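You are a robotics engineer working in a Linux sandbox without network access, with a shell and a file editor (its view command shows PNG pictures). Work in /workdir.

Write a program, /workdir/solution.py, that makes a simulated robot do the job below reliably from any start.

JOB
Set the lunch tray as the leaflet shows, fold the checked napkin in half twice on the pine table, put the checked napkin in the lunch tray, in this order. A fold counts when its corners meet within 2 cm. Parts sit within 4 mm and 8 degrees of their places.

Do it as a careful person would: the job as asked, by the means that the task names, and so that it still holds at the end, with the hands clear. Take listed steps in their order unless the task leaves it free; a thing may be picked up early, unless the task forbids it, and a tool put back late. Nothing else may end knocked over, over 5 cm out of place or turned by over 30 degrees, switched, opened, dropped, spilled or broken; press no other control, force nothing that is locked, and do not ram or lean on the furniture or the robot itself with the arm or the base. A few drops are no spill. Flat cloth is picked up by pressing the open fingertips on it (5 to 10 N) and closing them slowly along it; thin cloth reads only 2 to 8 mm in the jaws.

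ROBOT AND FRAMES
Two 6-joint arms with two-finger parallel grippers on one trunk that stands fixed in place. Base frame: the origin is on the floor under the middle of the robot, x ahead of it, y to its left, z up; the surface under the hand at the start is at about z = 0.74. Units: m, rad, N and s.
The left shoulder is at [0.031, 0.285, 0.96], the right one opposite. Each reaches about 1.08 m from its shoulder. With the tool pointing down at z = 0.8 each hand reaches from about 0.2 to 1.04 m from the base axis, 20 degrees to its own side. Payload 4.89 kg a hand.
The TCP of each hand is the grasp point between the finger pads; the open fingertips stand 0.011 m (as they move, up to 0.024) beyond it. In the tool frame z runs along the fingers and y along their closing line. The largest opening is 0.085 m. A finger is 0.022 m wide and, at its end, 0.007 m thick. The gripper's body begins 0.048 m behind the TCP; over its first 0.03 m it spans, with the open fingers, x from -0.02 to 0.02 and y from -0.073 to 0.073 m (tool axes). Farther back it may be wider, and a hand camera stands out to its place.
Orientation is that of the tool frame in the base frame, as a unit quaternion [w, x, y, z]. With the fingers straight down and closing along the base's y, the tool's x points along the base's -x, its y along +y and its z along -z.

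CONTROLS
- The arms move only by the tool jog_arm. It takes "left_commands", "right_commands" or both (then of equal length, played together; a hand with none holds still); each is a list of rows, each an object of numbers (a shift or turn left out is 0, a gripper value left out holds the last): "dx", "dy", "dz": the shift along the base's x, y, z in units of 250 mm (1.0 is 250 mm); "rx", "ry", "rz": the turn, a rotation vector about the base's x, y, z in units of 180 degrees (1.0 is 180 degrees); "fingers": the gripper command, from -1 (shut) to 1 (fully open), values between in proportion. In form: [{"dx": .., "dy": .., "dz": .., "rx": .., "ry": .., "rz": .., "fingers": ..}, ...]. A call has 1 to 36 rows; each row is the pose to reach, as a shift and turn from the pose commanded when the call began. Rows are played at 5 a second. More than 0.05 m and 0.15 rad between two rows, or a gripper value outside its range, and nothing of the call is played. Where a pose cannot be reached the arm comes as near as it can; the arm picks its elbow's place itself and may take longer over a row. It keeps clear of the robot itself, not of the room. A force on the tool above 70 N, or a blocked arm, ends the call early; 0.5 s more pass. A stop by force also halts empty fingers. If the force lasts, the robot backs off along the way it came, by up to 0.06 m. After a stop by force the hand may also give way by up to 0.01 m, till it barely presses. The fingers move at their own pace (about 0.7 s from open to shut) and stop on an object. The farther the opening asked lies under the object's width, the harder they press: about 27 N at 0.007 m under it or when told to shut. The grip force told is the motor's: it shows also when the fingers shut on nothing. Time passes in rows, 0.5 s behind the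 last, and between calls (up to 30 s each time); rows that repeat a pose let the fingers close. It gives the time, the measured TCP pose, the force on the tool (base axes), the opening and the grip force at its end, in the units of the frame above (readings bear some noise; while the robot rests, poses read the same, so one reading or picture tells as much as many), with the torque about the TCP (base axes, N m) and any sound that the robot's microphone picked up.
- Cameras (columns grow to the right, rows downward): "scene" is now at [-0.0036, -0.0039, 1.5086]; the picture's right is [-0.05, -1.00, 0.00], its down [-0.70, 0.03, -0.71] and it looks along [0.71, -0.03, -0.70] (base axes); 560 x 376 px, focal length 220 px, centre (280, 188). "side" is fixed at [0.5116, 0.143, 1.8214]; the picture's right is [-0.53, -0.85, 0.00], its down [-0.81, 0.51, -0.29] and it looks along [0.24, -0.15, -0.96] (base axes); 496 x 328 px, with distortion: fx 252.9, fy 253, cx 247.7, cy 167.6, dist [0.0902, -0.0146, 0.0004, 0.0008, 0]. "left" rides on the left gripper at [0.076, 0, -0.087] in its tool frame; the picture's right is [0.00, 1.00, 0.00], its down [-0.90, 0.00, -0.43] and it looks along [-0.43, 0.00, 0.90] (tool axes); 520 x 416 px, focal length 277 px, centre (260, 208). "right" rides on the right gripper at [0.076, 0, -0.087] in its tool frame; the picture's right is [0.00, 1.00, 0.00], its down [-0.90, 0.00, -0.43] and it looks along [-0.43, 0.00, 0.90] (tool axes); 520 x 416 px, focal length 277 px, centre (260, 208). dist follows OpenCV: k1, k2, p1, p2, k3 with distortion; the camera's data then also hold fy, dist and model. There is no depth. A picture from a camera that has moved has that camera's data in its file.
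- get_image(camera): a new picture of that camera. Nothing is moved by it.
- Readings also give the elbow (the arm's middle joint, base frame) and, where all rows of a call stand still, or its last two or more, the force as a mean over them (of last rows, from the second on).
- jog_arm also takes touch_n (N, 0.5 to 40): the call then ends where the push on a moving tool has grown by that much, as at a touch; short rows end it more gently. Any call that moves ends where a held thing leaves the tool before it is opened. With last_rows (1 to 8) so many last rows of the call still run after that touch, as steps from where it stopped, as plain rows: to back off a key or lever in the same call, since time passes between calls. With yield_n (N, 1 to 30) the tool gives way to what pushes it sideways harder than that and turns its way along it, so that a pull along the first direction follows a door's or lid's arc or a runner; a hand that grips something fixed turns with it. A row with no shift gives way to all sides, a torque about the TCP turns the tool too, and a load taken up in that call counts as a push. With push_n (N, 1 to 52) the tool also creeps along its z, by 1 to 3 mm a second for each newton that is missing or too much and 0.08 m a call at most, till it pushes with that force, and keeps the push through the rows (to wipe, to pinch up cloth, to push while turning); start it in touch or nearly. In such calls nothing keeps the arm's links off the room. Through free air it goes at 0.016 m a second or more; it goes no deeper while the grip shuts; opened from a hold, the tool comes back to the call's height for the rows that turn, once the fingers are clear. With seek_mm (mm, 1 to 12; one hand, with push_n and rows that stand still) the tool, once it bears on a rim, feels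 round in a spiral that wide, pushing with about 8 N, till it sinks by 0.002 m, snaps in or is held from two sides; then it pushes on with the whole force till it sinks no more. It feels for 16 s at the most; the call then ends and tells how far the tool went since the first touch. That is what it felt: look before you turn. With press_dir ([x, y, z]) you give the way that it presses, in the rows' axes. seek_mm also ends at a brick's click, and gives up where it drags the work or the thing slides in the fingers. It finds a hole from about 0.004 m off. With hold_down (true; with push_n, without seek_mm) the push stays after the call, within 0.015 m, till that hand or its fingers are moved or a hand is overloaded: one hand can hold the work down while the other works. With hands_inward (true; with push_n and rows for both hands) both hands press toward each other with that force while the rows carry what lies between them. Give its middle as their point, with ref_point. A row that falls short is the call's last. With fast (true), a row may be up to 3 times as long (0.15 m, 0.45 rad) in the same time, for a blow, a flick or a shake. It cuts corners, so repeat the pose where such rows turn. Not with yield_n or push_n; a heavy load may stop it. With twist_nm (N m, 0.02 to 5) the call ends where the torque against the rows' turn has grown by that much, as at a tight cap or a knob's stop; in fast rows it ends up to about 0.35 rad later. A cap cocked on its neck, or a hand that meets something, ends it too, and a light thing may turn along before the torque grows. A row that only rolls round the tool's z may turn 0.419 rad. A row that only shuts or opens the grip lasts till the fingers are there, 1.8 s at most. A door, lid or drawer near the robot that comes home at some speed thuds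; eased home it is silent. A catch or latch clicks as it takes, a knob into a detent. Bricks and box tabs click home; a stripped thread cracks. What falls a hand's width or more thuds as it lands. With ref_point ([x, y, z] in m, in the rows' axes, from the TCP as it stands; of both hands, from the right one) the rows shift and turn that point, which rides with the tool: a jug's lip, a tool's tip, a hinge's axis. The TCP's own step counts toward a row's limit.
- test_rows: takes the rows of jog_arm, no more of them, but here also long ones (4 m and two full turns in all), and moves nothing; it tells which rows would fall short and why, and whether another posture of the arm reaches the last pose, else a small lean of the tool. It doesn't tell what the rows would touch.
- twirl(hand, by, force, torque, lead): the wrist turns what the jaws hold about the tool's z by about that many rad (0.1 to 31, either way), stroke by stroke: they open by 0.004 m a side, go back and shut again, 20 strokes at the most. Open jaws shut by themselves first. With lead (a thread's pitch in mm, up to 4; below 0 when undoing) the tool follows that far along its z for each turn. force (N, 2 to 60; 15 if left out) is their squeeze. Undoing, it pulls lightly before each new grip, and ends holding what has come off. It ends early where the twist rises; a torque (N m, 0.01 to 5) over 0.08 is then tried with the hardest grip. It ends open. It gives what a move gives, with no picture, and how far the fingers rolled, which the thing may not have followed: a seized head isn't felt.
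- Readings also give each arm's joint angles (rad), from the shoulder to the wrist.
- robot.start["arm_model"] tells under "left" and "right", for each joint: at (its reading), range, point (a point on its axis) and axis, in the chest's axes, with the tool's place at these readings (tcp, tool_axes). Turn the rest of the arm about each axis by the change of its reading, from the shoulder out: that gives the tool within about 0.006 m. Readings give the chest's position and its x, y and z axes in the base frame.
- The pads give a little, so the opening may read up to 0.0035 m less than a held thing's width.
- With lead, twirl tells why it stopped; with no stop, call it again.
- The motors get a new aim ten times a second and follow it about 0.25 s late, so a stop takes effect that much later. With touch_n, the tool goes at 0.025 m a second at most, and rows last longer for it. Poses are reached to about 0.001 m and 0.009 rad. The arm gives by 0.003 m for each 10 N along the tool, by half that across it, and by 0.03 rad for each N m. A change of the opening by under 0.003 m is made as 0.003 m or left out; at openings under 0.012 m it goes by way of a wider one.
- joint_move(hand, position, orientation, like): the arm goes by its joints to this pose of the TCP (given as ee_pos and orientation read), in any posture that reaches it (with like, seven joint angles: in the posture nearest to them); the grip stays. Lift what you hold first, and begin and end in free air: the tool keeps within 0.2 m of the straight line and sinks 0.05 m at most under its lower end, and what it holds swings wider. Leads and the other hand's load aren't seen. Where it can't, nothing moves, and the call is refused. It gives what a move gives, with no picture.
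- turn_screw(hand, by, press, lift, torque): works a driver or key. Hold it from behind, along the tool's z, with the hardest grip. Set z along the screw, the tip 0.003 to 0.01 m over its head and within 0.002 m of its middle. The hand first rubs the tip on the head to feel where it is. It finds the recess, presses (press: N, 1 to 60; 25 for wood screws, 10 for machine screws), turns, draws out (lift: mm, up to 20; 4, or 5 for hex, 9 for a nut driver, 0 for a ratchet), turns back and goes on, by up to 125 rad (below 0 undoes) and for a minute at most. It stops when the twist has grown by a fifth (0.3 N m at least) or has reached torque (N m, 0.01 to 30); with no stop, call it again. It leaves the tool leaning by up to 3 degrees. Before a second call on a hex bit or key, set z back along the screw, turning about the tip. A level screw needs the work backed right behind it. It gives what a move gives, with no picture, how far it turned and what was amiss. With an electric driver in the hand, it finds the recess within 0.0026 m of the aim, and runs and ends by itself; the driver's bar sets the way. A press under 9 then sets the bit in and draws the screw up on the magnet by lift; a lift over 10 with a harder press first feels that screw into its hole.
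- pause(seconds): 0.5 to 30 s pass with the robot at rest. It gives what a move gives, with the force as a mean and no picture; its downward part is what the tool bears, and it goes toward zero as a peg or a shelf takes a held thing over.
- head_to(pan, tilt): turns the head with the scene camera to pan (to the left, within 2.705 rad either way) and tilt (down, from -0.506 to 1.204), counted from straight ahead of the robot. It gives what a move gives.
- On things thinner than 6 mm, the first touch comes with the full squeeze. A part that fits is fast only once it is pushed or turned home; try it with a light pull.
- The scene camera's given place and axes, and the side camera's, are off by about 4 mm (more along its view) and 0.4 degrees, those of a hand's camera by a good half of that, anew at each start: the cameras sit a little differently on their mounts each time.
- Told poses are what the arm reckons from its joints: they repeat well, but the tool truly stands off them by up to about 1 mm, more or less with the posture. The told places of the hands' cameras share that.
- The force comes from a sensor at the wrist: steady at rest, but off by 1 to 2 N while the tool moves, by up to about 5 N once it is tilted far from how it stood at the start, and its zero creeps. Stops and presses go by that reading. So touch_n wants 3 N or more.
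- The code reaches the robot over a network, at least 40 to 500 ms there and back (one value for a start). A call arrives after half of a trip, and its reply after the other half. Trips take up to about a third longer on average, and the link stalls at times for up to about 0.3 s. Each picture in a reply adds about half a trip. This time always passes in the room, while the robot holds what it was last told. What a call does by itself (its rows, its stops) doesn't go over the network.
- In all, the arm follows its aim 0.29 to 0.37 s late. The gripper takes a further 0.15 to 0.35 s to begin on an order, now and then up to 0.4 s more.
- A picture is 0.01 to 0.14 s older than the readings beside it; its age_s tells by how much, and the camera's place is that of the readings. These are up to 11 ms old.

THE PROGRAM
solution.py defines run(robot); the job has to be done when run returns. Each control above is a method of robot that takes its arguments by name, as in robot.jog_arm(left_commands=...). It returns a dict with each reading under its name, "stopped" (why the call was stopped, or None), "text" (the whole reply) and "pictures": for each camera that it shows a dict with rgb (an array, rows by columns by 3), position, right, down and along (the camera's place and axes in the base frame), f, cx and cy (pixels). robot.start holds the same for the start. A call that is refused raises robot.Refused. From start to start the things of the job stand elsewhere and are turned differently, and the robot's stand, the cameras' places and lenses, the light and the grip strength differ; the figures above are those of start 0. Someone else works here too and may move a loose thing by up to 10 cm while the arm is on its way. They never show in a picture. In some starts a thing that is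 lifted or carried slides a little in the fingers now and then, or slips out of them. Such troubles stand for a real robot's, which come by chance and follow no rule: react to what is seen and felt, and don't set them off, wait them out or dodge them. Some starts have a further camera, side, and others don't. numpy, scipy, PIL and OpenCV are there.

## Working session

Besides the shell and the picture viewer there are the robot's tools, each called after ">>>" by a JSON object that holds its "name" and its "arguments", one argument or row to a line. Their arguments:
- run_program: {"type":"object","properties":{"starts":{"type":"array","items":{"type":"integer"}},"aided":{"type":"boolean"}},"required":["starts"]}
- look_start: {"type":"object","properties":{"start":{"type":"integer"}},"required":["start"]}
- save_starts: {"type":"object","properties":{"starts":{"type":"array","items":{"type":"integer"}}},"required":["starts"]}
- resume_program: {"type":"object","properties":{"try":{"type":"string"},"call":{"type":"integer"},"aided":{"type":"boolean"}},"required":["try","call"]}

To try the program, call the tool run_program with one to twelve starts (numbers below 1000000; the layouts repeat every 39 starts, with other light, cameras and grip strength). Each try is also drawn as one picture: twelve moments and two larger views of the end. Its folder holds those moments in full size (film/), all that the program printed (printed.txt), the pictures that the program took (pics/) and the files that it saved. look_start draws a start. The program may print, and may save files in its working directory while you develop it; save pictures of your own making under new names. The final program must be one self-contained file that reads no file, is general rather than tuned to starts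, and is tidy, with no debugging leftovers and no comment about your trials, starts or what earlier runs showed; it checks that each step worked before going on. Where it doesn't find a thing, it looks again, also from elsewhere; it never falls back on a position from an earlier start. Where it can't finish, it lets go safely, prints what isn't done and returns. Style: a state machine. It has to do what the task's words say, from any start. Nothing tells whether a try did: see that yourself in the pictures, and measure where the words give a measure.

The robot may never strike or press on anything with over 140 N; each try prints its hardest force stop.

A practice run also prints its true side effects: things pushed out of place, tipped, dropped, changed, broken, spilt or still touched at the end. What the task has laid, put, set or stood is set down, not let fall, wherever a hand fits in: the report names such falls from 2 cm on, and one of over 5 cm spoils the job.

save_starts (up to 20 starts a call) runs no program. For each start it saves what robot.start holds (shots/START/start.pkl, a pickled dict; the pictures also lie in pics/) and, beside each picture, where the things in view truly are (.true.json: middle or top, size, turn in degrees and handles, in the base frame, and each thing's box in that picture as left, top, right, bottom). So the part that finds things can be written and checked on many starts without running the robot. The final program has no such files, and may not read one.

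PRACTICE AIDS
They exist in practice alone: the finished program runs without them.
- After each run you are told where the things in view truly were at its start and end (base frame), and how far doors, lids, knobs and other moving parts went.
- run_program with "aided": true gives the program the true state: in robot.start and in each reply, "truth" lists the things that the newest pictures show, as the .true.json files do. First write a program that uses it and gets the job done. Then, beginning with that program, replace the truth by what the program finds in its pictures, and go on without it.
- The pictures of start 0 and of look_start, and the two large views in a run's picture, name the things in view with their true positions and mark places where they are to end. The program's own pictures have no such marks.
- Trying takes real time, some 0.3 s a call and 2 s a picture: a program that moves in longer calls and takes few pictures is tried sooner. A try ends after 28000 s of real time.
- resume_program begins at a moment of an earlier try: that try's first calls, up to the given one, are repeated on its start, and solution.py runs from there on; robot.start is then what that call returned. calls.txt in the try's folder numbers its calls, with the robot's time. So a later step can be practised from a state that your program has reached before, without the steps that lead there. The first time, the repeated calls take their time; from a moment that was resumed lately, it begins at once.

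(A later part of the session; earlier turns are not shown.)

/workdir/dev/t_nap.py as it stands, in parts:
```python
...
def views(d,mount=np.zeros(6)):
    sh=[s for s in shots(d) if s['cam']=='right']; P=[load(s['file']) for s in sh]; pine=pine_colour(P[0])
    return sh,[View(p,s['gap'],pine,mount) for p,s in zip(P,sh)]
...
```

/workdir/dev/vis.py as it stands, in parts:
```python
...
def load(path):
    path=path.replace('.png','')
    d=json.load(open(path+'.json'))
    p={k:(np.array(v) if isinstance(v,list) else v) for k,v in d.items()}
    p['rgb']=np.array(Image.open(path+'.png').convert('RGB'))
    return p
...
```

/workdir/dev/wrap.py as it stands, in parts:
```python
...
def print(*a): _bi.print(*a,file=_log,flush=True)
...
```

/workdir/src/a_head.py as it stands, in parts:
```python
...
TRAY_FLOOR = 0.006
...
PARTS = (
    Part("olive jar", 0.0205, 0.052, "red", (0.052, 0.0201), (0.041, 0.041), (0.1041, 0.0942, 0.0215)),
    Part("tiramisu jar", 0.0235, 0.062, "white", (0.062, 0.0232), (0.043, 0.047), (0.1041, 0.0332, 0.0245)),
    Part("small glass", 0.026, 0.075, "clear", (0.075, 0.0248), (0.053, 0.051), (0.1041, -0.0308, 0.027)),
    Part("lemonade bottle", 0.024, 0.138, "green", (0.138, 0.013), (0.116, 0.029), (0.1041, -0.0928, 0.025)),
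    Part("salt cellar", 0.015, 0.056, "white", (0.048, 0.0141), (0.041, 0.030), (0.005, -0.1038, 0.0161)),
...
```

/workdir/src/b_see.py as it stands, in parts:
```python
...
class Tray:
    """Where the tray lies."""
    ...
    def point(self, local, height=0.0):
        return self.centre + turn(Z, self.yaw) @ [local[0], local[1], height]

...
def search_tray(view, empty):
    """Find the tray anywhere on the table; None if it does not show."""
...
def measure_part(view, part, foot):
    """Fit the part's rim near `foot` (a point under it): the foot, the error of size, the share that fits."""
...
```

```bash
cd /workdir && cat src/c_move.py
```

```text
# ------------------------------------------------------------------ motion
#
# A pose is (x, y, z, yaw, tilt, lean).  With all angles 0 the fingers point down
# and the hand's camera is on the far side.  Tilt swings the fingers towards the
# camera's side, lean swings them along their closing line.  Yaw stays within one
# turn from the arm's plane, as the wrist does, so poses can be mixed in proportion.

FINGERS_DOWN = np.diag([1.0, -1.0, -1.0])
FINGERTIP = np.array([0, 0, 0.024])     # the tips of nearly shut fingers, in the tool frame


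def axes_of(pose):
    return Rotation.from_euler("ZYX", pose[..., 3:] * [1, -1, 1]).as_matrix() @ FINGERS_DOWN


def pose_with(offset, point, yaw, tilt=0.0, lean=0.0):
    """The pose that brings the tool-frame point `offset` to `point`."""
    pose = np.r_[point, yaw, tilt, lean]
    pose[:3] -= axes_of(pose) @ offset
    return pose


def shifted(pose, shift):
    return np.r_[pose[:3] + shift, pose[3:]]


def wrist_of(hand, pose):
    """The wrist's centre as seen from the shoulder, and the heading of the arm's plane."""
    wrist = pose[:3] - 0.242 * axes_of(pose)[:, 2] - [0.06, 0.42 * SIDE[hand], 0.96]
    aside = np.arcsin(min(1.0, 0.134 / np.hypot(wrist[0], wrist[1])))
    return wrist, np.arctan2(wrist[1], wrist[0]) + SIDE[hand] * aside


def spare_reach(hand, pose):
    """How much stretch the arm has left in this pose; below 0 it is out of reach."""
    wrist, plane = wrist_of(hand, pose)
    axes = axes_of(pose)
    link = np.cross(axes[:, 2], heading(plane + np.pi / 2))
    link /= np.linalg.norm(link)
    joint = wrist - 0.1 * link
    roll = np.arctan2(np.cross(link, axes[:, 0]) @ axes[:, 2], -link @ axes[:, 0])
    return min(0.8169 - np.hypot(joint @ heading(plane), joint[2]), (3.05 - abs(roll)) * 0.2)


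def camera_over(point, height, roll=0.3, tilt=0.45):
    """The right hand's pose with its camera here, rolled so far from the arm's plane."""
    pose = pose_with(CAMERA_AT, at_height(point, height), roll, tilt)
    for _ in range(4):
        pose = pose_with(CAMERA_AT, at_height(point, height), wrist_of("right", pose)[1] + roll, tilt)
    return pose


def sighting(target, height):
    """The right hand's pose that shows this point clear of the fingers, from as near overhead as it reaches."""
    towards = heading(np.arctan2(target[1] + 0.42, target[0] - 0.06))
    for back in np.arange(0.04, 0.6, 0.02):
        pose = camera_over(target[:2] - back * towards[:2], height, 0.3, 0.22 + np.arctan(back / height))
        if spare_reach("right", pose) > 0.02:
            break
    return pose


def within_reach(hand, start, goal):
    """A way between two poses, drawn in towards the arm as far as the turn of the hand asks for."""
    home = np.array([0.45, 0.2 * SIDE[hand]])
    for share in np.arange(0, 1, 0.05):
        way = [np.r_[pose[:2] + share * (home - pose[:2]), pose[2:]] for pose in (start, goal)]
        if all(spare_reach(hand, pose) > 0.008 for pose in np.linspace(*way, 16)):
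            return [start, *way, goal] if share else way
    return [start, goal]


def pair(centre, direction, half, height, lean=0.0, alike=False):
    """Both hands' poses, side by side with their fingertips `half` to either side of `centre`.

    The fingers close along `direction` and lean that way; where an arm's reach asks for it they
    also swing away from its shoulder.  The cameras are on the outer sides, or both on the right if `alike`.
    """
    poses = {}
    for hand in HANDS:
        tip = at_height(centre, height) + SIDE[hand] * half * heading(direction + np.pi / 2)
        sense = 1 if alike or hand == "right" else -1
        yaw = direction + np.pi + sense * np.pi / 2
        away = heading(wrist_of(hand, pose_with(FINGERTIP, tip, yaw, 0, sense * lean))[1] - yaw)
        options = [pose_with(FINGERTIP, tip, yaw, swing * away[0], sense * lean + swing * away[1])
                   for swing in np.arange(0, 0.81, 0.02)]
        poses[hand] = next((pose for pose in options if spare_reach(hand, pose) > 0.012), options[0])
    return poses


def clearance(poses, gap, obstacles):
    """The least distance from the hand in these poses, taken as balls, to upright (foot, radius, height) things."""
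    balls = [(0, 0, -0.09, 0.042), (0, 0, -0.14, 0.045), (*CAMERA_AT, 0.025)]
    for side in (1, -1):
        balls += [(0, side * (gap / 2 + 0.004), 0.012, 0.012), (0, side * (gap / 2 + 0.012), -0.02, 0.015),
                  (0, side * (gap / 4 + 0.032), -0.058, 0.02)]
    balls, poses = np.array(balls), np.array(poses)
    centres = poses[:, None, :3] + balls[:, :3] @ axes_of(poses).transpose(0, 2, 1)
    least = 1.0
    for foot, radius, height in obstacles:
        beside = np.maximum(np.linalg.norm(centres[..., :2] - foot[:2], axis=-1) - radius, 0)
        over = np.maximum(centres[..., 2] - foot[2] - height, 0)
        least = min(least, (np.hypot(beside, over) - balls[:, 3]).min())
    return least


class Arms:
    """Plays paths of poses and keeps the latest readings."""

    def __init__(self, robot):
        self.robot = robot
        self.reading = robot.start
        self.aim = {hand: self.measured(hand) for hand in HANDS}

    def measured(self, hand):
        w, x, y, z = self.reading[hand + "_orientation"]
        yaw, pitch, lean = Rotation.from_matrix(
            Rotation.from_quat([x, y, z, w]).as_matrix() @ FINGERS_DOWN).as_euler("ZYX")
        pose = np.r_[self.reading[hand + "_ee_pos"], yaw, -pitch, lean]
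        plane = wrist_of(hand, pose)[1]
        pose[3] = plane + (yaw - plane) % (2 * np.pi)
        return pose

    def gap(self, hand):
        return self.reading[hand + "_finger_gap"]

    def play(self, paths, gaps=None, **options):
        """Play one pose a row for each hand; False if that was stopped or fell short."""
        length = len(next(iter(paths.values())))
        gaps = gaps if isinstance(gaps, list) else [gaps] * length
        for first in range(0, length, 36):
            rows = slice(first, first + 36)
            commands = {hand + "_commands": [self.row(hand, pose, gap) for pose, gap in zip(path[rows], gaps[rows])]
                        for hand, path in paths.items()}
            self.reading = self.robot.jog_arm(**commands, **options)
            arrived = not self.reading["stopped"]
            for hand, path in paths.items():
                self.aim[hand] = np.array(path[rows][-1])
                miss = np.abs(self.measured(hand) - self.aim[hand])
                short = miss[:3].max() > 0.005 or miss[3:].max() > 0.04
                if short or self.reading["stopped"] or "push_n" in options:
                    self.aim[hand] = self.measured(hand)
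                arrived = arrived and ("push_n" in options or not short)
            if not arrived:
                return False
        return True

    def row(self, hand, pose, gap):
        shift = (pose[:3] - self.aim[hand][:3]) / 0.25
        twist = Rotation.from_matrix(axes_of(pose) @ axes_of(self.aim[hand]).T).as_rotvec() / np.pi
        row = dict(zip(("dx", "dy", "dz", "rx", "ry", "rz"), map(float, np.r_[shift, twist])))
        if gap is not None:
            row["fingers"] = float(np.clip(2 * gap / FULL_GAP - 1, -1, 1))
        return row

    def move(self, ways, gap=None, step=0.04, **options):
        """Go through each hand's list of poses together, at most `step` a row, and come to rest."""
        paths = {hand: [self.aim[hand]] for hand in ways}
        for goals in zip(*ways.values()):
            legs = {hand: (paths[hand][-1], goal) for hand, goal in zip(ways, goals)}
            count = max(max(np.linalg.norm((end - start)[:3]) / step, np.abs(end - start)[3:].sum() / 0.14)
                        for start, end in legs.values())
            for hand, (start, end) in legs.items():
                paths[hand] += list(np.linspace(start, end, int(count + 0.999) + 1)[1:])
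        return self.play({hand: path[1:] + path[-1:] for hand, path in paths.items()}, gap, **options)

    def nudge(self, hands, shift, gap=None, step=0.04, **options):
        return self.move({hand: [shifted(self.aim[hand], shift)] for hand in hands}, gap, step, **options)

    def fingers(self, hands, gap, rows=3):
        return self.play({hand: [self.aim[hand]] * rows for hand in hands}, gap)

    def together(self, pairs, gap=None, step=0.04, **options):
        return self.move({hand: [poses[hand] for poses in pairs] for hand in HANDS}, gap, step, **options)
```

```bash
cd /workdir && cat src/d_job.py
```

```text
# --------------------------------------------------------------------- job

class State(Enum):
    SURVEY = auto()
    NEXT_PART = auto()
    FIND_PART = auto()
    PICK_PART = auto()
    SEAT_PART = auto()
    PUT_BACK = auto()
    CHECK_PART = auto()
    FIND_NAPKIN = auto()
    DRAW_NAPKIN = auto()
    FIRST_FOLD = auto()
    SECOND_FOLD = auto()
    CARRY_NAPKIN = auto()
    CHECK_NAPKIN = auto()
    DONE = auto()


RIGHT = ("right",)
PAD = np.array([0, 0, 0.012])           # the point between the pads that lies on a held part's axis
LEFT_PARKED = np.array([0.45, 0.52, 1.08, np.pi, 0, 0])
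VANTAGES = ((0.62, -0.25), (0.82, -0.42), (0.62, 0.02), (0.8, -0.12), (0.55, -0.5), (0.68, 0.2))
PINCH_HALF = NAPKIN_SIDE / 2 - 0.018    # half the spacing of the hands on the flat napkin
GRIP_HALF = 0.057                       # and on the folded one
MIDLINE_SKEW = 0.016                    # the napkin is not cut quite square
OVERHANG = 0.012                        # how far the folded napkin is laid over the table's edge
LEAN = 0.7                              # the lean of the fingers that take it there


class Job:
    """The state machine: each state is a method that returns the next state."""

    def __init__(self, robot):
        self.robot = robot
        self.arms = Arms(robot)
        self.visits = Counter()
        self.pine = None                # the table's colour
        self.mount = np.zeros(6)        # the camera's error on its mount
        self.edge = None                # x of the table's near edge
        self.tray = None
        self.feet = {}                  # where each part was last seen standing
        self.seated = []
        self.part = None                # the part in work
        self.pick_pose = self.seat_pose = self.foot_in_view = None
        self.sheet = None               # the napkin as last seen
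        self.expected = None            # where to look for it next
        self.folds = 0
        self.napkin_placed = False

    def run(self):
        state = State.SURVEY
        while state is not State.DONE:
            self.visits[state, self.part] += 1
            if self.visits[state, self.part] > 12:
                raise Unfinished(f"the step {state.name} keeps failing")
            state = getattr(self, state.name.lower())()

    def undone(self):
        steps = [f"stand the {part.name} in its pocket" for part in self.empty_pockets()]
        steps += ["fold the napkin twice"] * (self.folds != 2)
        return steps + ["put the napkin in the tray"] * (not self.napkin_placed)

    def give_up(self):
        """Set down whatever the hands hold and lift them clear."""
        if self.part is not None and self.pick_pose is not None and self.holds_part():
            self.put_back()
        hands = [hand for hand in HANDS if self.arms.gap(hand) < 0.015]
        if hands:
            drop = min(self.arms.aim[hand][2] for hand in hands) - TABLE - 0.04
            self.arms.nudge(hands, -max(drop, 0) * Z, step=0.005, touch_n=5)
            self.arms.fingers(hands, 0.03)
        for hand in HANDS:
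            self.arms.nudge((hand,), max(TABLE + 0.22 - self.arms.aim[hand][2], 0) * Z, step=0.02)

    # ---- looking

    def look(self):
        picture = self.robot.get_image(camera="right")["pictures"]["right"]
        if self.pine is None:
            self.pine = pine_colour(picture)
        return View(picture, self.arms.gap("right"), self.pine, self.mount)

    def look_from(self, pose):
        self.travel(pose, FULL_GAP)
        return self.look()

    def travel(self, goal, gap=None, hand="right"):
        """Take a hand to a pose, above all that stands on the table."""
        start = self.arms.aim[hand]
        way = self.skirting_leaflet(*(shifted(pose, max(TABLE + 0.185 - pose[2], 0) * Z) for pose in (start, goal)))
        middle = len(way) // 2
        way[middle - 1:middle + 1] = within_reach(hand, *way[middle - 1:middle + 1])
        return self.arms.move({hand: [pose for pose in way if spare_reach(hand, pose) > 0.003] + [goal]}, gap)

    def skirting_leaflet(self, start, goal):
        """A way between two poses that keeps out of the room behind the tray."""
        way = [start, goal]
        if self.tray is not None and max(start[1], goal[1]) > self.tray.centre[1] - TRAY_HALF[1]:
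            way[1:1] = [shifted(pose, min(self.tray.centre[0] + 0.105 - pose[0], 0) * X) for pose in way]
        return way

    def empty_pockets(self):
        return [part for part in PARTS if part not in self.seated]

    def obstacles(self):
        """All the parts but the one in work, as (foot, radius, height)."""
        return [(foot, part.radius, part.height) for part, foot in self.feet.items() if part != self.part]

    def find_tray(self, poses):
        """Look for the tray from these poses, then from one vantage after another; gives the view."""
        for pose in poses + [camera_over(point, 0.5) for point in VANTAGES]:
            view = self.look_from(pose)
            tray = search_tray(view, self.empty_pockets())
            if tray is not None:
                self.tray = tray
                self.feet.update({part: tray.point(part.pocket, TRAY_FLOOR) for part in self.seated})
                return view
        raise Unfinished("the lunch tray was not found")

    def update_tray(self):
        self.find_tray([sighting(self.tray.centre, 0.42)])

    def locate_parts(self, views, parts):
        """Note where these parts stand, on the table or in the tray; gives those that do not show."""
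        grid = Grid((0.4, -0.72), (1.2, 0.45), 0.002)
        allowed = table_region(views, grid)
        for part in self.seated:
            allowed &= np.linalg.norm(grid.xy - self.feet[part][:2], axis=2) > part.radius + 0.01
        for part in parts:
            self.feet.pop(part, None)
            foot = search_part(views, part, grid, self.tray, allowed)
            if foot is not None:
                self.feet[part] = foot
        return [part for part in parts if part not in self.feet]

    # ---- setting the tray

    def survey(self):
        """Find the tray, calibrate the camera on it and find the parts."""
        self.arms.move({"left": [LEFT_PARKED]}, FULL_GAP)
        views = [self.find_tray([camera_over((0.52, -0.25), 0.5, np.pi, 0)])]
        for offset, height, roll, tilt in (((-0.2, -0.04), 0.34, np.pi, 0), ((-0.08, -0.1), 0.36, 1.5, 0.45),
                                           ((-0.16, -0.04), 0.42, 0.25, 0.45), ((-0.02, -0.2), 0.42, 0.25, 0.45)):
            views.append(self.look_from(camera_over(self.tray.point(offset), height, roll, tilt)))
        self.mount, self.tray = calibrate(views, self.tray)
        self.edge = near_edge(views)
        missing = self.locate_parts(views, PARTS)
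        for point in VANTAGES:
            if missing:
                views.append(self.look_from(camera_over(point, 0.42)))
                missing = self.locate_parts(views, missing)
        return State.NEXT_PART

    def next_part(self):
        self.part = next(iter(self.empty_pockets()), None)
        if self.part is None:
            return State.DONE if self.napkin_placed else State.FIND_NAPKIN
        return State.PICK_PART if self.part in self.feet else State.FIND_PART

    def find_part(self):
        """Look for the part in work from one vantage after another."""
        last = self.feet.get(self.part, self.arms.aim["right"])
        views = []
        for point in (last[:2] - [0.06, 0], *VANTAGES):
            views.append(self.look_from(camera_over(point, 0.4)))
            if not self.locate_parts(views, [self.part]):
                return State.PICK_PART
        raise Unfinished(f"the {self.part.name} was not found")

    def hold_pose(self, foot, tilt, gap):
        """The pose that holds the part at this place with most room round the hand, and its spare reach."""
        def rating(pose):
            reach = min(spare_reach("right", shifted(pose, rise * Z)) for rise in (0, 0.07))
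            return min(clearance([pose], gap, self.obstacles()), 0.02) + 10 * min(reach - 0.01, 0), reach

        plane = wrist_of("right", camera_over(foot, 0.15))[1]
        poses = {roll: pose_with(PAD, foot + self.part.grip[0] * Z, plane + roll, tilt)
                 for roll in np.arange(0.2, 2.8, 0.1)}
        best = poses[max(poses, key=lambda roll: rating(poses[roll])[0] - 0.003 * roll)]
        return best, rating(best)[1]

    def pick_part(self):
        """Hover over the part, look, go down round it, look again and grip."""
        part, foot = self.part, self.feet[self.part]
        opening = 2 * part.radius + 0.022 if part.colour != "green" else part.grip[1] + 0.024
        for tilt in (0.45, 0.55, 0.65, 0.75):
            grasp, reach = self.hold_pose(foot, tilt, opening)
            self.seat_pose, seat_reach = self.hold_pose(self.tray.point(part.pocket, TRAY_FLOOR), tilt,
                                                        part.grip[1] + 0.009)
            if min(reach, seat_reach) > 0.008:
                break
        drop = (part.height - part.grip[0] + 0.028) * Z
        self.travel(shifted(grasp, drop), opening)
        view = self.look()
        seen = search_part([view], part, Grid.around(foot, 0.13, 0.0015), self.tray)
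        if seen is None:
            return State.FIND_PART
        self.feet[part] = measure_part(view, part, seen)[0]
        if np.linalg.norm(self.feet[part] - foot) > 0.009:
            return State.PICK_PART
        self.pick_pose = shifted(grasp, self.feet[part] - foot)
        arrived = self.arms.move({"right": [shifted(self.pick_pose, drop - 0.005 * Z), self.pick_pose]},
                                 step=0.008, touch_n=6)
        view = self.look()
        foot, swell, agreeing = measure_part(view, part, self.feet[part])
        if not arrived or agreeing < 0.45 or abs(swell) > 0.001:
            self.arms.nudge(RIGHT, 0.08 * Z, step=0.02)
            return State.FIND_PART
        self.foot_in_view = (foot - view.origin) @ view.axes
        self.arms.fingers(RIGHT, 0.0)
        if not self.holds_part():
            self.arms.fingers(RIGHT, opening)
            return State.FIND_PART
        return State.SEAT_PART

    def holds_part(self):
        return abs(self.arms.gap("right") - self.part.grip[1]) < 0.005

    def held_foot(self, view):
        """Where the held part's foot is: as gripped, and centred by the fingers."""
        expected = view.origin + view.axes @ self.foot_in_view
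        foot, _, agreeing = measure_part(view, self.part, expected)
        across = view.axes[:, 0]
        return expected + across * ((foot - expected) @ across if agreeing > 0.25 else 0)

    def carry(self, goal):
        """Take the held part to a pose, low over the table, and round rather than over what is in the way."""
        start, obstacles = self.arms.aim["right"], self.obstacles()
        known = np.array([start[:2], goal[:2]] + [foot[:2] for foot, _, _ in obstacles])
        turnings = Grid(known.min(axis=0), known.max(axis=0) + 0.001, 0.04).xy.reshape(-1, 2)
        turnings = sorted([start[:2], *turnings], key=lambda xy: np.linalg.norm(known[:2] - xy, axis=1).sum())

        def ways(height):
            first, last = (np.r_[pose[:2], TABLE + height + self.part.grip[0] + 0.011, pose[3:]] for pose in (start, goal))
            for turning in turnings:
                for turned in (0.5, 0, 1):
                    middle = np.r_[turning, (first + turned * (last - first))[2:]]
                    yield self.skirting_leaflet(first, middle) + self.skirting_leaflet(middle, last)[1:]

        def free(way, height):
            poses = np.vstack([np.linspace(a, b, int(np.abs((b - a) * [1, 1, 1, 0.1, 0.1, 0.1]).max() / 0.012) + 2)
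                               for a, b in zip(way, way[1:])])
            return (all(foot[2] + tall + 0.012 < TABLE + height
                        or np.linalg.norm(poses[:, :2] - foot[:2], axis=1).min() > radius + self.part.radius + 0.015
                        for foot, radius, tall in obstacles)
                    and clearance(poses, self.part.grip[1], obstacles) > 0.012
                    and min(spare_reach("right", pose) for pose in poses[::3]) > 0.002)

        way = next((way for height in (0.043, 0.075, 0.095, 0.16) for way in ways(height) if free(way, height)),
                   next(ways(0.16)))
        return self.arms.move({"right": way}, step=0.025)

    def lower_part(self, depth):
        """Lower the held part till it bears on something."""
        self.arms.nudge(RIGHT, -depth * Z, step=0.0017, touch_n=4)

    def release_part(self):
        self.arms.fingers(RIGHT, self.arms.gap("right") + 0.009)
        self.arms.nudge(RIGHT, (self.part.height - self.part.grip[0] + 0.03) * Z, step=0.015)

    def seat_part(self):
        """Carry the part to just before its pocket, sight both, and lower it in."""
        part = self.part
        self.carry(shifted(self.seat_pose, -0.055 * heading(self.seat_pose[3])))
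        if not self.holds_part():
            return self.lost_part()
        view = self.look()
        foot = self.held_foot(view)
        for other, place in {**self.feet, part: foot}.items():
            view.hide(other, place)
        tray, agreeing = self.tray.fitted(view, self.empty_pockets())
        if agreeing < 0.6:
            return State.PUT_BACK
        self.tray = tray
        mouth = tray.point(part.pocket, TRAY_TOP)
        shift = mouth + 0.014 * Z - foot
        self.arms.move({"right": [shifted(self.arms.aim["right"], shift * [1, 1, k]) for k in (0, 1)]}, step=0.025)
        if not self.holds_part():
            return self.lost_part()
        level = shifted(self.arms.aim["right"], mouth - self.held_foot(self.look()))
        rise = 0.011
        for offset in np.vstack([np.zeros(3), 0.0015 * circle(6), 0.003 * circle(12)]):
            self.arms.move({"right": [shifted(level, offset + rise * Z)]}, step=0.003)
            self.lower_part(rise + 0.027)
            rise = self.arms.aim["right"][2] - level[2] + 0.004
            if not self.holds_part():
                return self.lost_part()
            if rise < -0.002:
                self.release_part()
                return State.CHECK_PART
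            self.arms.nudge(RIGHT, 0.004 * Z)
        return State.PUT_BACK

    def lost_part(self):
        """The part has slipped out: look for it where the hand is."""
        self.feet[self.part] = at_height(self.arms.aim["right"], 0)
        self.arms.nudge(RIGHT, 0.05 * Z, step=0.015)
        return State.FIND_PART

    def put_back(self):
        """Stand the part where it was picked up and look for the tray anew."""
        self.carry(self.pick_pose)
        self.arms.move({"right": [shifted(self.pick_pose, 0.015 * Z)]}, step=0.015)
        if not self.holds_part():
            return self.lost_part()
        self.lower_part(0.022)
        self.release_part()
        self.update_tray()
        return State.PICK_PART

    def in_pocket(self, view, part, within):
        place = self.tray.point(part.pocket, TRAY_FLOOR)
        foot, swell, agreeing = measure_part(view, part, place)
        return agreeing > 0.35 and np.linalg.norm(foot - place) < within and abs(swell) < 0.09 * part.rim[1]

    def check_part(self):
        """See that the part stands on the floor of its pocket."""
        self.feet[self.part] = self.tray.point(self.part.pocket, TRAY_FLOOR)
        if not self.in_pocket(self.look(), self.part, 0.0035):
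            return State.FIND_PART
        self.seated.append(self.part)
        return State.NEXT_PART
```

```bash
cd /workdir && cat src/e_cloth.py src/f_run.py; cat dev/wrap.py; cat mk.sh
```

```text
    # ---- folding the napkin

    def sight_napkin(self, near, height):
        """Look until the whole napkin shows in the middle of the picture; gives the last view."""
        self.travel(LEFT_PARKED, FULL_GAP, "left")
        elsewhere = [self.tray.point(offset) for offset in ((-0.1, 0.35), (0.1, 0.5), (-0.1, 0.6), (-0.1, 0))]
        for _ in range(8):
            view = self.look_from(sighting(near, height))
            outline = napkin_outline(view, self.edge)
            if outline is None and not elsewhere:
                break
            if outline is None:
                near, height = elsewhere.pop(0), 0.54
                continue
            self.sheet = Sheet(outline)
            if np.linalg.norm(self.sheet.centre - at_height(near, 0)) < 0.05:
                return view
            near = self.sheet.centre
        raise Unfinished("the napkin was not found")

    def glide(self, keys, half=GRIP_HALF, step=0.016, alike=False):
        """Move both hands, at a fixed spacing, through keys of (x, y, direction, height, lean)."""
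        way = [np.array(keys[0])]
        for key in map(np.array, keys[1:]):
            count = int(np.linalg.norm((key - way[-1]) * [1, 1, 0.17, 1, 0.14]) / step) + 2
            way += list(np.linspace(way[-1], key, count)[1:])
        if not self.arms.together([pair(key, key[2], half, *key[3:], alike) for key in way]):
            raise Unfinished("the hands were held up at the napkin")

    def bring_hands(self, poses, gap):
        """Take both hands to these poses; False if the napkin has been moved meanwhile."""
        self.travel(poses["right"], gap)
        return self.sheet.still_there(self.look()) and self.travel(poses["left"], gap, "left")

    def holds_cloth(self):
        return all(0.0007 < self.arms.gap(hand) < 0.015 for hand in HANDS)

    def let_go(self, gap, comb=0.0):
        """Open both hands and lift them off the cloth; with `comb` they stroke its held end flat."""
        self.arms.fingers(HANDS, gap)
        self.arms.nudge(HANDS, comb * X + 0.03 * Z, step=0.008)
        self.arms.nudge(HANDS, 0.1 * Z - 1.2 * comb * X)

    def find_napkin(self):
        """See how the napkin lies, and so whether the last fold is good and what comes next."""
        if self.sheet is None:
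            self.expected = self.tray.point((-0.03, 0.37))
        self.sight_napkin(self.expected, (0.54, 0.46, 0.38)[self.folds or 0])
        sheet, self.expected, self.folds = self.sheet, self.sheet.centre, self.sheet.folds()
        if self.folds is None:
            raise Unfinished("the napkin lies neither flat nor neatly folded")
        if self.folds == 0:
            upright = pair(sheet.centre, sheet.yaw, PINCH_HALF, 0.05, alike=True)
            return State.DRAW_NAPKIN if any(pose[4:].any() for pose in upright.values()) else State.FIRST_FOLD
        overhang = self.edge + NAPKIN_SIDE / self.folds - sheet.far[0]
        if overhang < 0.002 or abs(sheet.yaw) > 0.1:
            return State.DRAW_NAPKIN
        return State.SECOND_FOLD if self.folds == 1 else State.CARRY_NAPKIN

    def draw_napkin(self):
        """Slide the napkin by its near end: when flat to where both hands reach, else over the table's edge."""
        sheet = self.sheet
        half = sheet.width / 2 - 0.03
        hem = sheet.near + 0.035 * heading(sheet.yaw)
        start = pair(hem, sheet.yaw, half, 0.006, alike=half > 0.1)
        if not self.bring_hands({hand: shifted(pose, 0.09 * Z) for hand, pose in start.items()}, 0.02):
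            return State.FIND_NAPKIN
        self.arms.together([start])
        goal = at_height((self.edge + 0.035 + (-OVERHANG if self.folds else 0.02),
                          self.tray.point(TRAY_HALF)[1] + sheet.width / 2 + (0.05 if self.folds else 0.03)), 0)
        paths = {hand: [pose] * 3 for hand, pose in start.items()}
        for share in np.linspace(0, 1, 13)[1:]:
            yaw = sheet.yaw * (1 - share)
            for hand, pose in start.items():
                tip = hem + share * (goal - hem) + SIDE[hand] * half * heading(yaw + np.pi / 2) + 0.006 * Z
                paths[hand].append(pose_with(FINGERTIP, tip, pose[3] + yaw - sheet.yaw, *pose[4:]))
        self.arms.play(paths, push_n=3, press_dir=[0, 0, -1])
        self.arms.nudge(HANDS, 0.1 * Z, step=0.015)
        self.expected = goal + (sheet.length / 2 - 0.035) * X
        return State.FIND_NAPKIN

    def first_fold(self):
        """Pinch both ends of the napkin's midline, lift till the halves hang together, and lay them down.

        The strip is laid beside the tray, with one end just over the table's edge.
        """
        centre, yaw = self.sheet.centre, self.sheet.yaw + MIDLINE_SKEW
        down = pair(centre, yaw, PINCH_HALF, 0.006, alike=True)
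        if not self.bring_hands({hand: shifted(pose, 0.095 * Z) for hand, pose in down.items()}, 0.035):
            return State.FIND_NAPKIN
        self.arms.together([down])
        gaps = [0.035] * 4 + list(np.linspace(0.03, 0, 7)) + [0]
        self.arms.play({hand: [down[hand]] * len(gaps) for hand in HANDS}, gaps, push_n=7, press_dir=[0, 0, -1])
        if not self.holds_cloth():
            self.let_go(0.035)
            return State.FIND_NAPKIN
        x = self.edge + NAPKIN_SIDE / 2
        for y in self.tray.point(TRAY_HALF)[1] + np.arange(0.04, 0.2, 0.01):
            if abs(pair((x + 0.005, y), -np.pi / 2, PINCH_HALF, 0.01, -0.25, True)["left"][4]) < 0.2:
                break
        laying = [(x + inward, y + aside, -np.pi / 2, height, lean) for inward, aside, height, lean in (
            (0.005, 0.24, 0.19, 0), (0.005, 0.23, 0.165, 0), (0.005, 0.15, 0.135, 0), (0.005, 0.09, 0.08, -0.1),
            (0.005, 0.01, 0.01, -0.25), (-OVERHANG, 0, 0.01, -0.25))]
        self.glide([(*centre[:2], yaw, 0.002, 0), (*centre[:2], yaw, 0.19, 0), laying[0]], PINCH_HALF, alike=True)
        self.glide(laying, PINCH_HALF, alike=True)
        self.let_go(0.025)
        self.expected, self.folds = at_height((x, y + 0.08), 0), 1
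        return State.FIND_NAPKIN

    def take_at_edge(self, y, sweep):
        """Grip what overhangs the table's edge by its faces; gives the key at which it is held, or None.

        The lower fingers lift the overhang.  With `sweep` the upper ones draw more cloth into the jaws.
        """
        opening = 0.06
        held = np.array([self.edge + 0.002, y, 0, 0.004, LEAN])
        lifted = held + opening / 2 * np.array([np.cos(LEAN), 0, 0, np.sin(LEAN), 0])
        ready = lifted - [0.002, 0, 0, 0.026, 0]
        over = (ready[0] - 0.02, y, 0, 0.12, 0.3)
        if not self.bring_hands(pair(over, 0, GRIP_HALF + 0.02, *over[3:]), opening):
            return None
        way_in = [over, (ready[0] - 0.05, y, 0, 0.05, LEAN), ready - [0.05, 0, 0, 0, 0], ready]
        self.glide(way_in, step=0.02)
        start = ready if sweep else lifted
        if not sweep:
            self.glide([ready, start], step=0.005)
        shares = np.minimum(np.arange(1, 12) / 8, 1)
        pairs = [pair(key, 0, GRIP_HALF, *key[3:]) for key in start + shares[:, None] * (held - start)]
        self.arms.play({hand: [poses[hand] for poses in pairs] for hand in HANDS}, list(opening * (1 - shares)))
        if self.holds_cloth():
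            return held
        self.let_go(0.015, -0.02)
        return None

    def strip_end(self):
        """Where the far end of the held strip lies."""
        outline = napkin_outline(self.look(), self.edge)
        if outline is None:
            raise Unfinished("the far end of the napkin does not show")
        return far_end(outline)

    def second_fold(self):
        """Take the strip's near end, draw the strip back and lay that end on the far one."""
        held = self.take_at_edge(self.sheet.near[1], sweep=True)
        if held is None:
            return State.FIND_NAPKIN
        slack = held + [0.065, 0, 0, 0.09, -0.3]
        self.glide([held, slack])
        in_jaws = NAPKIN_SIDE - (self.strip_end()[0] + 0.006 - held[0])
        top = np.array([self.edge - 0.025, held[1], 0, 0.17, 0.1])
        self.glide([slack, top])
        for _ in range(4):
            end = self.strip_end()
            excess = end[0] - (self.edge + NAPKIN_SIDE / 2 - 0.028)
            if excess < 0.003:
                break
            self.glide([top, top - [excess, 0, 0, 0, 0]], step=0.008)
            top[0] -= excess
        x, aside = end[0] - in_jaws + 0.002, end[1] - held[1]
        self.glide([top, (x - 0.09, held[1] + 0.4 * aside, 0, 0.125, 0),
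                    (x - 0.03, held[1] + 0.8 * aside, 0, 0.06, -0.18), (x, end[1], 0, 0.014, -0.25)], step=0.012)
        self.let_go(0.02, comb=0.025)
        self.expected, self.folds = end - 0.07 * X, 2
        return State.FIND_NAPKIN

    def carry_napkin(self):
        """Take the folded napkin by its spine and draw it over the tray's near rim into the compartment.

        The rim presses the hanging layers together, so that they land as one.
        """
        self.update_tray()
        held = self.take_at_edge(self.sheet.near[1] + 0.003, sweep=False)
        if held is None:
            return State.FIND_NAPKIN
        hang = self.sheet.far[0] - held[0]
        laying = [(*self.tray.point((beyond - TRAY_HALF[0], NAPKIN_PLACE[1]))[:2], self.tray.yaw, height, 0.3)
                  for beyond, height in ((-0.05, 0.19), (-0.05, hang + 0.004), (0.01, hang - 0.01),
                                         (0.06, 0.08), (0.12, 0.035), (0.15, 0.02))]
        self.glide([held, (held[0] + 0.06, held[1], 0, 0.19, 0.3), laying[0]])
        self.glide(laying)
        self.let_go(0.02, comb=0.018)
        return State.CHECK_NAPKIN

    def check_napkin(self):
        """See that the napkin lies folded in its compartment and that every part is still in its pocket."""
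        place = self.tray.point(NAPKIN_PLACE)
        view = self.sight_napkin(place, 0.36)
        if np.linalg.norm(self.sheet.centre - place) > 0.04 or self.sheet.folds() != 2:
            raise Unfinished("the napkin does not lie folded in the tray")
        self.napkin_placed = True
        self.seated = [part for part in PARTS if self.in_pocket(view, part, 0.006)]
        return State.NEXT_PART


def run(robot):
    job = Job(robot)
    try:
        job.run()
    except (Unfinished, robot.Refused) as trouble:
        print(f"Stopped: {trouble}.  Not done: {'; '.join(job.undone())}.")
        with suppress(Unfinished, robot.Refused):
            job.give_up()


# ---- development logging
import json as _json, traceback as _tb, builtins as _bi
np.set_printoptions(precision=4,suppress=True,linewidth=200)
_log=open('log.txt','w')
def print(*a): _bi.print(*a,file=_log,flush=True)
_SH=[]; TRUTH={}; TUNE={}
class _Robot:
    def __init__(s,r): s.r=r; s.start=r.start; s.Refused=r.Refused; s.last=r.start; s.n=0; s.note(r.start)
    def note(s,rep):
        for t in rep.get('truth') or []: TRUTH[t['name']+('_top' if 'top' in t else '')]=t
    def jog_arm(s,**k):
        rep=s.last=s.r.jog_arm(**k); s.n+=1
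        snd=[l for l in rep['text'].split('\n') if 'sound' in l or 'heard' in l]
        print('  #%d t%.0f'%(s.n,rep['t']),*['%s%d %s F%s g%.4f'%(h[0],len(k[h+'_commands']),rep[h+'_ee_pos'],rep[h+'_wrist_force'],rep[h+'_finger_gap']) for h in HANDS if h+'_commands' in k],{a:b for a,b in k.items() if 'comm' not in a} or '',('STOP '+rep['stopped'][:90]) if rep['stopped'] else '',*snd); s.note(rep); _nap()
        return rep
    def get_image(s,camera):
        rep=s.r.get_image(camera=camera); s.n+=1; s.note(rep)
        _SH.append(dict(tag=_ST[0],cam=camera,truth=rep.get('truth'),pos=s.last['right_ee_pos'],quat=s.last['right_orientation'],gap=s.last['right_finger_gap'],n=s.n)); _json.dump(_SH,open('shots.json','w'))
        print('  #%d picture'%s.n,camera); _nap(); return rep
    def __getattr__(s,n):
        def f(**k): s.n+=1; return getattr(s.r,n)(**k)
        return f
_ST=['']; _LN=[None]
def _nap(tag='      nap',force=False):
    if not ('NAPKIN' in _ST[0] or 'FOLD' in _ST[0]) or 'checked napkin' not in TRUTH: return
    C=np.array(TRUTH['checked napkin']['own_corners']); e=TRUTH['pine table_top']['top'][0]-0.36
    if not force and _LN[0] is not None and np.abs(C-_LN[0]).max()<0.0015: return
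    _LN[0]=C
    print(tag,' '.join('(%d %d %d)'%tuple(np.round(1000*(c-[e,0,0.74]))) for c in C),'spread %.0f'%(1000*max(np.linalg.norm(p-q) for p in C for q in C)))
import pickle as _pk, base64 as _b64
_KEPT=[]; _RESUME=None
def _plain(v):
    if isinstance(v,(Tray,Sheet)): return ('OBJ',type(v).__name__,v.__dict__)
    if isinstance(v,Part): return ('PART',v.name)
    if isinstance(v,dict): return {_plain(k):_plain(x) for k,x in v.items()}
    if isinstance(v,list): return [_plain(x) for x in v]
    return v
def _unplain(v):
    if isinstance(v,tuple) and v and isinstance(v[0],str):
        if v[0]=='OBJ': o=object.__new__(globals()[v[1]]); o.__dict__.update(v[2]); return o
        if v[0]=='PART': return next(p for p in PARTS if p.name==v[1])
    if isinstance(v,dict): return {_unplain(k):_unplain(x) for k,x in v.items()}
    if isinstance(v,list): return [_unplain(x) for x in v]
    return v
def _keep(job,n):
    _KEPT.append(dict(n=job.robot.n,state=n,aim=job.arms.aim.copy(),truth=dict(TRUTH),tune=dict(TUNE),job={k:_plain(v) for k,v in job.__dict__.items() if k not in ('robot','arms','visits')}))
    _pk.dump(_KEPT,open('kept.pkl','wb'))
_survey=Job.survey
def _resumed(self):
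    if not _RESUME: return _survey(self)
    k=_pk.loads(_b64.b64decode(_RESUME)); self.__dict__.update(_unplain(k['job'])); self.arms.aim=k['aim']; self.robot.n=k['n']
    for a,b in k['truth'].items(): TRUTH.setdefault(a,b)
    for a,b in k['tune'].items(): TUNE.setdefault(a,b)
    return State[k['state']]
Job.survey=_resumed
def _state(n,f):
    def g(self):
        _ST[0]=n+' '+(self.part.name if self.part else ''); print('STATE',_ST[0]); _keep(self,n); r=f(self); _nap('RESULT '+n,True); return r
    return g
for _s in State:
    if hasattr(Job,_s.name.lower()): setattr(Job,_s.name.lower(),_state(_s.name,getattr(Job,_s.name.lower())))
def _short(v):
    if isinstance(v,Tray): return 'Tray(%s %.4f)'%(v.centre[:2],v.yaw)
    if isinstance(v,Sheet): return 'Sheet(%s L%.4f W%.4f yaw%.3f fill%.2f)'%((v.corners[:,:2]*1000).round().astype(int).tolist(),v.length,v.width,v.yaw,v.filled)
    if isinstance(v,(tuple,list)): return ' '.join(map(_short,v))
    if isinstance(v,(float,np.floating)): return '%.4f'%v
    return getattr(v,'name',None) or str(v).replace('\n','')
def _spy(f):
    def g(*a,**k):
        r=f(*a,**k); print('   ',f.__name__,_short(r)); return r
    return g
for _n in ('measure_part','search_part','calibrate','search_tray','search_lying','near_edge','far_end'):
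    if _n in globals(): globals()[_n]=_spy(globals()[_n])
Tray.fitted=_spy(Tray.fitted); Job.held_foot=_spy(Job.held_foot); Sheet.still_there=_spy(Sheet.still_there); Job.in_pocket=_spy(Job.in_pocket)
_sn=Job.sight_napkin
def _sn2(self,*a):
    r=_sn(self,*a); print('    sheet',_short(self.sheet),self.sheet.folds()); return r
Job.sight_napkin=_sn2
_run=run; VARIANTS={}; IDS={}
def run(robot):
    TUNE.update(VARIANTS.get(IDS.get(tuple(robot.start['left_ee_pos'])),{})); print('TUNE',TUNE)
    try: _run(_Robot(robot))
    except Exception: print('CRASH',_tb.format_exc())
    print('END')
cd /workdir; cat src/*.py "$@" > solution.py; python3 -c "import ast;ast.parse(open('solution.py').read())"; date
```

```bash
cd /workdir && cat dev/t_nap.py dev/rel.py dev/data.py; ls runs | tail -8; ls runs/034*/ | head -30
```

```text
import sys,glob,time; sys.path.insert(0,'dev')
exec(open('src/a_head.py').read()+open('src/b_see.py').read())
from data import *
from PIL import Image
np.set_printoptions(precision=1,suppress=True,linewidth=200)
def views(d,mount=np.zeros(6)):
    sh=[s for s in shots(d) if s['cam']=='right']; P=[load(s['file']) for s in sh]; pine=pine_colour(P[0])
    return sh,[View(p,s['gap'],pine,mount) for p,s in zip(P,sh)]
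def draw(v,o):
    im=v.picture['rgb'].copy()
    if o is not None: cv2.polylines(im,[v.project(o+0.002*Z).round().astype(np.int32)],True,(0,255,255))
    return im
if __name__=='__main__':
    for d in sorted(glob.glob('runs/022_*')):
        sh,V=views(d); T=search_tray(V[0],PARTS); m,T=calibrate(V[:5],T)
        print(d[-4:],'%.1f'%(1000*(near_edge(V[:5])-sh[3]['T']['pine table_top']['top'][0]+0.355)),(T.centre-np.array(sh[3]['T']['pine table_top']['top'])+[0.098,0.225,0])*1000)
    ims=[]
    for d in sorted(glob.glob('runs/020_*')):
        sh,V=views(d); t=time.time(); o=napkin_outline(V[1]); S=Sheet(o); print((S.corners-sh[1]['T']['checked napkin']['own_corners'])[:,:2].ravel()*1000,S.length,S.width,S.filled,time.time()-t); ims.append(draw(V[1],o))
    Image.fromarray(np.hstack(ims)).save('tmp/a.png')
import sys,re,glob,json,numpy as np
def naps(l): return np.array([list(map(int,t.split())) for t in re.findall(r'\(([-\d ]+)\)',l)])
AB=dict(SURVEY='',NEXT_PART='',FIND_PART='F',PICK_PART='P',SEAT_PART='s',CHECK_PART='c',PUT_BACK='B',FIND_NAPKIN='n',DRAW_NAPKIN='D',FIRST_FOLD='1',SECOND_FOLD='2',CARRY_NAPKIN='C',CHECK_NAPKIN='k')
for d in sorted(sum((glob.glob('runs/%s_*'%r) for r in sys.argv[1:]),[])):
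    L=open(d+'/log.txt').read().split('\n'); s=''; seq=''; bad=''
    for i,l in enumerate(L):
        m=re.match(r'STATE (\w+) ?(\w*)',l)
        if m: seq+=' ' if m[1]=='NEXT_PART' else AB.get(m[1],'<'+m[1]+'>')
        m=re.match(r'RESULT (FIRST|SECOND|CARRY)',l)
        if m:
            C=naps(l)
            if m[1]=='FIRST': s+=' F n%d,%d 0-3(%d %d) 1-2(%d %d)'%(C[1,0],C[2,0],*(C[0]-C[3])[:2],*(C[1]-C[2])[:2])
            else: s+=' |%s '%m[1][0]+''.join('(%d %d)'%tuple((C[k]-C[0])[:2]) for k in (1,2,3))+' z%d =%s'%(C[:,2].max(),l.split()[-1])
        if re.search(r' l11 .* r11 ',l) and seq[-1] in '2C' and float(re.findall(r'g(0\.\d+)',l)[0])<0.018 and 'l11' in l and abs(eval(re.findall(r'l11 (\[[^]]*\])',l)[0])[2]-0.762)<0.008: s+=' g%s'%'/'.join(str(int(x)) for x in re.findall(r'g0\.(\d+)',l))
        if re.search('Stopped:|CRASH|Error',l) or 'STOP' in l and 'touch_n' not in l: bad+='\n      !! '+re.sub(r'F?\[[^]]*\]','',l)[:170]
    print(d[5:].replace('start',''),L[0][5:] if L[0].startswith('TUNE') and len(L[0])>8 else '',seq+('\n    '+s if s else '')+bad)
import json,glob,numpy as np
from vis import load
def shots(d):
    L=json.load(open(d+'/shots.json')); F=[f for f in sorted(glob.glob(d+'/pics/*.png')) if '/000' not in f]
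    out=[]; tr={}
    for l,f in zip(L,F):
        for t in l['truth'] or []: tr[t['name']+('_top' if 'top' in t else '')]=t
        out.append(dict(l,file=f,T=dict(tr)))
    return out
030_start26
031_start26
032_start26
033_start26
034_start2000
034_start2001
034_start2002
034_start2003
runs/034_start2000/:
calls.txt
film
film.png
kept.pkl
log.txt
pics
printed.txt
shots.json
solution.py

runs/034_start2001/:
calls.txt
film
film.png
kept.pkl
log.txt
pics
printed.txt
shots.json
solution.py

runs/034_start2002/:
calls.txt
film
film.png
kept.pkl
log.txt
pics
printed.txt
```

```bash
cd /workdir && cat > dev/t_inp.py <<'E'
import sys,glob,pickle; sys.path.insert(0,'dev')
from t_nap import *
ims=[]
for d in sorted(glob.glob('runs/034_*')):
    K=pickle.load(open(d+'/kept.pkl','rb')); j=K[-1]['job']; sh,V=views(d,j['mount'])
    for tag in ('CARRY','CHECK_NAP'):
        i=[k for k,s in enumerate(sh) if s['tag'].startswith(tag)][0]; v=V[i]
        T=search_tray(v,[])
        if T is None: T=Tray(j['tray'][2]['centre'],j['tray'][2]['yaw']); print('no tray')
        out=[]
        for p in PARTS:
            pl=T.point(p.pocket,TRAY_FLOOR); f,s,a=measure_part(v,p,pl); out.append('%s d%.1f s%.1f a%.2f'%(p.name[:4],1000*np.linalg.norm(f-pl),1000*s,a))
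        print(d[-4:],tag,' | '.join(out)); ims.append(v.picture['rgb'])
Image.fromarray(np.vstack([np.hstack(ims[0::2]),np.hstack(ims[1::2])])).save('tmp/a.png')
E
python3 dev/t_inp.py
```

```text
2000 CARRY oliv d0.4 s0.3 a0.88 | tira d0.7 s0.3 a0.96 | smal d0.6 s0.1 a1.00 | lemo d0.9 s-0.0 a0.72 | salt d0.1 s0.6 a0.94 | pepp d2.1 s0.8 a0.65
2000 CHECK_NAP oliv d0.0 s0.0 a0.00 | tira d0.9 s0.4 a0.50 | smal d0.4 s0.2 a0.83 | lemo d0.6 s0.0 a0.80 | salt d0.6 s0.6 a0.79 | pepp d1.3 s0.3 a0.87
2001 CARRY oliv d0.8 s0.3 a0.82 | tira d0.6 s0.3 a0.96 | smal d1.8 s0.1 a0.99 | lemo d1.3 s0.0 a0.74 | salt d1.7 s0.7 a0.94 | pepp d1.2 s0.5 a0.74
2001 CHECK_NAP oliv d0.0 s0.0 a0.00 | tira d0.6 s0.4 a0.53 | smal d1.5 s0.2 a1.00 | lemo d1.2 s0.0 a1.00 | salt d1.4 s0.7 a0.80 | pepp d1.4 s0.3 a0.79
2002 CARRY oliv d0.7 s0.2 a0.72 | tira d0.3 s0.5 a0.94 | smal d0.8 s0.1 a1.00 | lemo d0.6 s0.0 a0.60 | salt d0.5 s1.0 a0.98 | pepp d1.1 s0.5 a0.77
2002 CHECK_NAP oliv d0.0 s0.0 a0.00 | tira d0.3 s0.6 a0.58 | smal d0.4 s0.2 a1.00 | lemo d0.1 s-0.0 a0.70 | salt d0.4 s0.8 a0.89 | pepp d1.0 s0.3 a0.91
2003 CARRY oliv d1.0 s0.3 a0.79 | tira d0.6 s0.3 a0.97 | smal d0.8 s0.3 a1.00 | lemo d1.5 s0.1 a0.75 | salt d0.4 s0.7 a0.96 | pepp d1.6 s0.4 a0.79
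2003 CHECK_NAP oliv d0.0 s0.0 a0.00 | tira d0.6 s0.5 a0.44 | smal d0.6 s0.2 a0.62 | lemo d1.4 s-0.8 a0.28 | salt d0.4 s0.5 a0.74 | pepp d1.4 s0.3 a0.78
```

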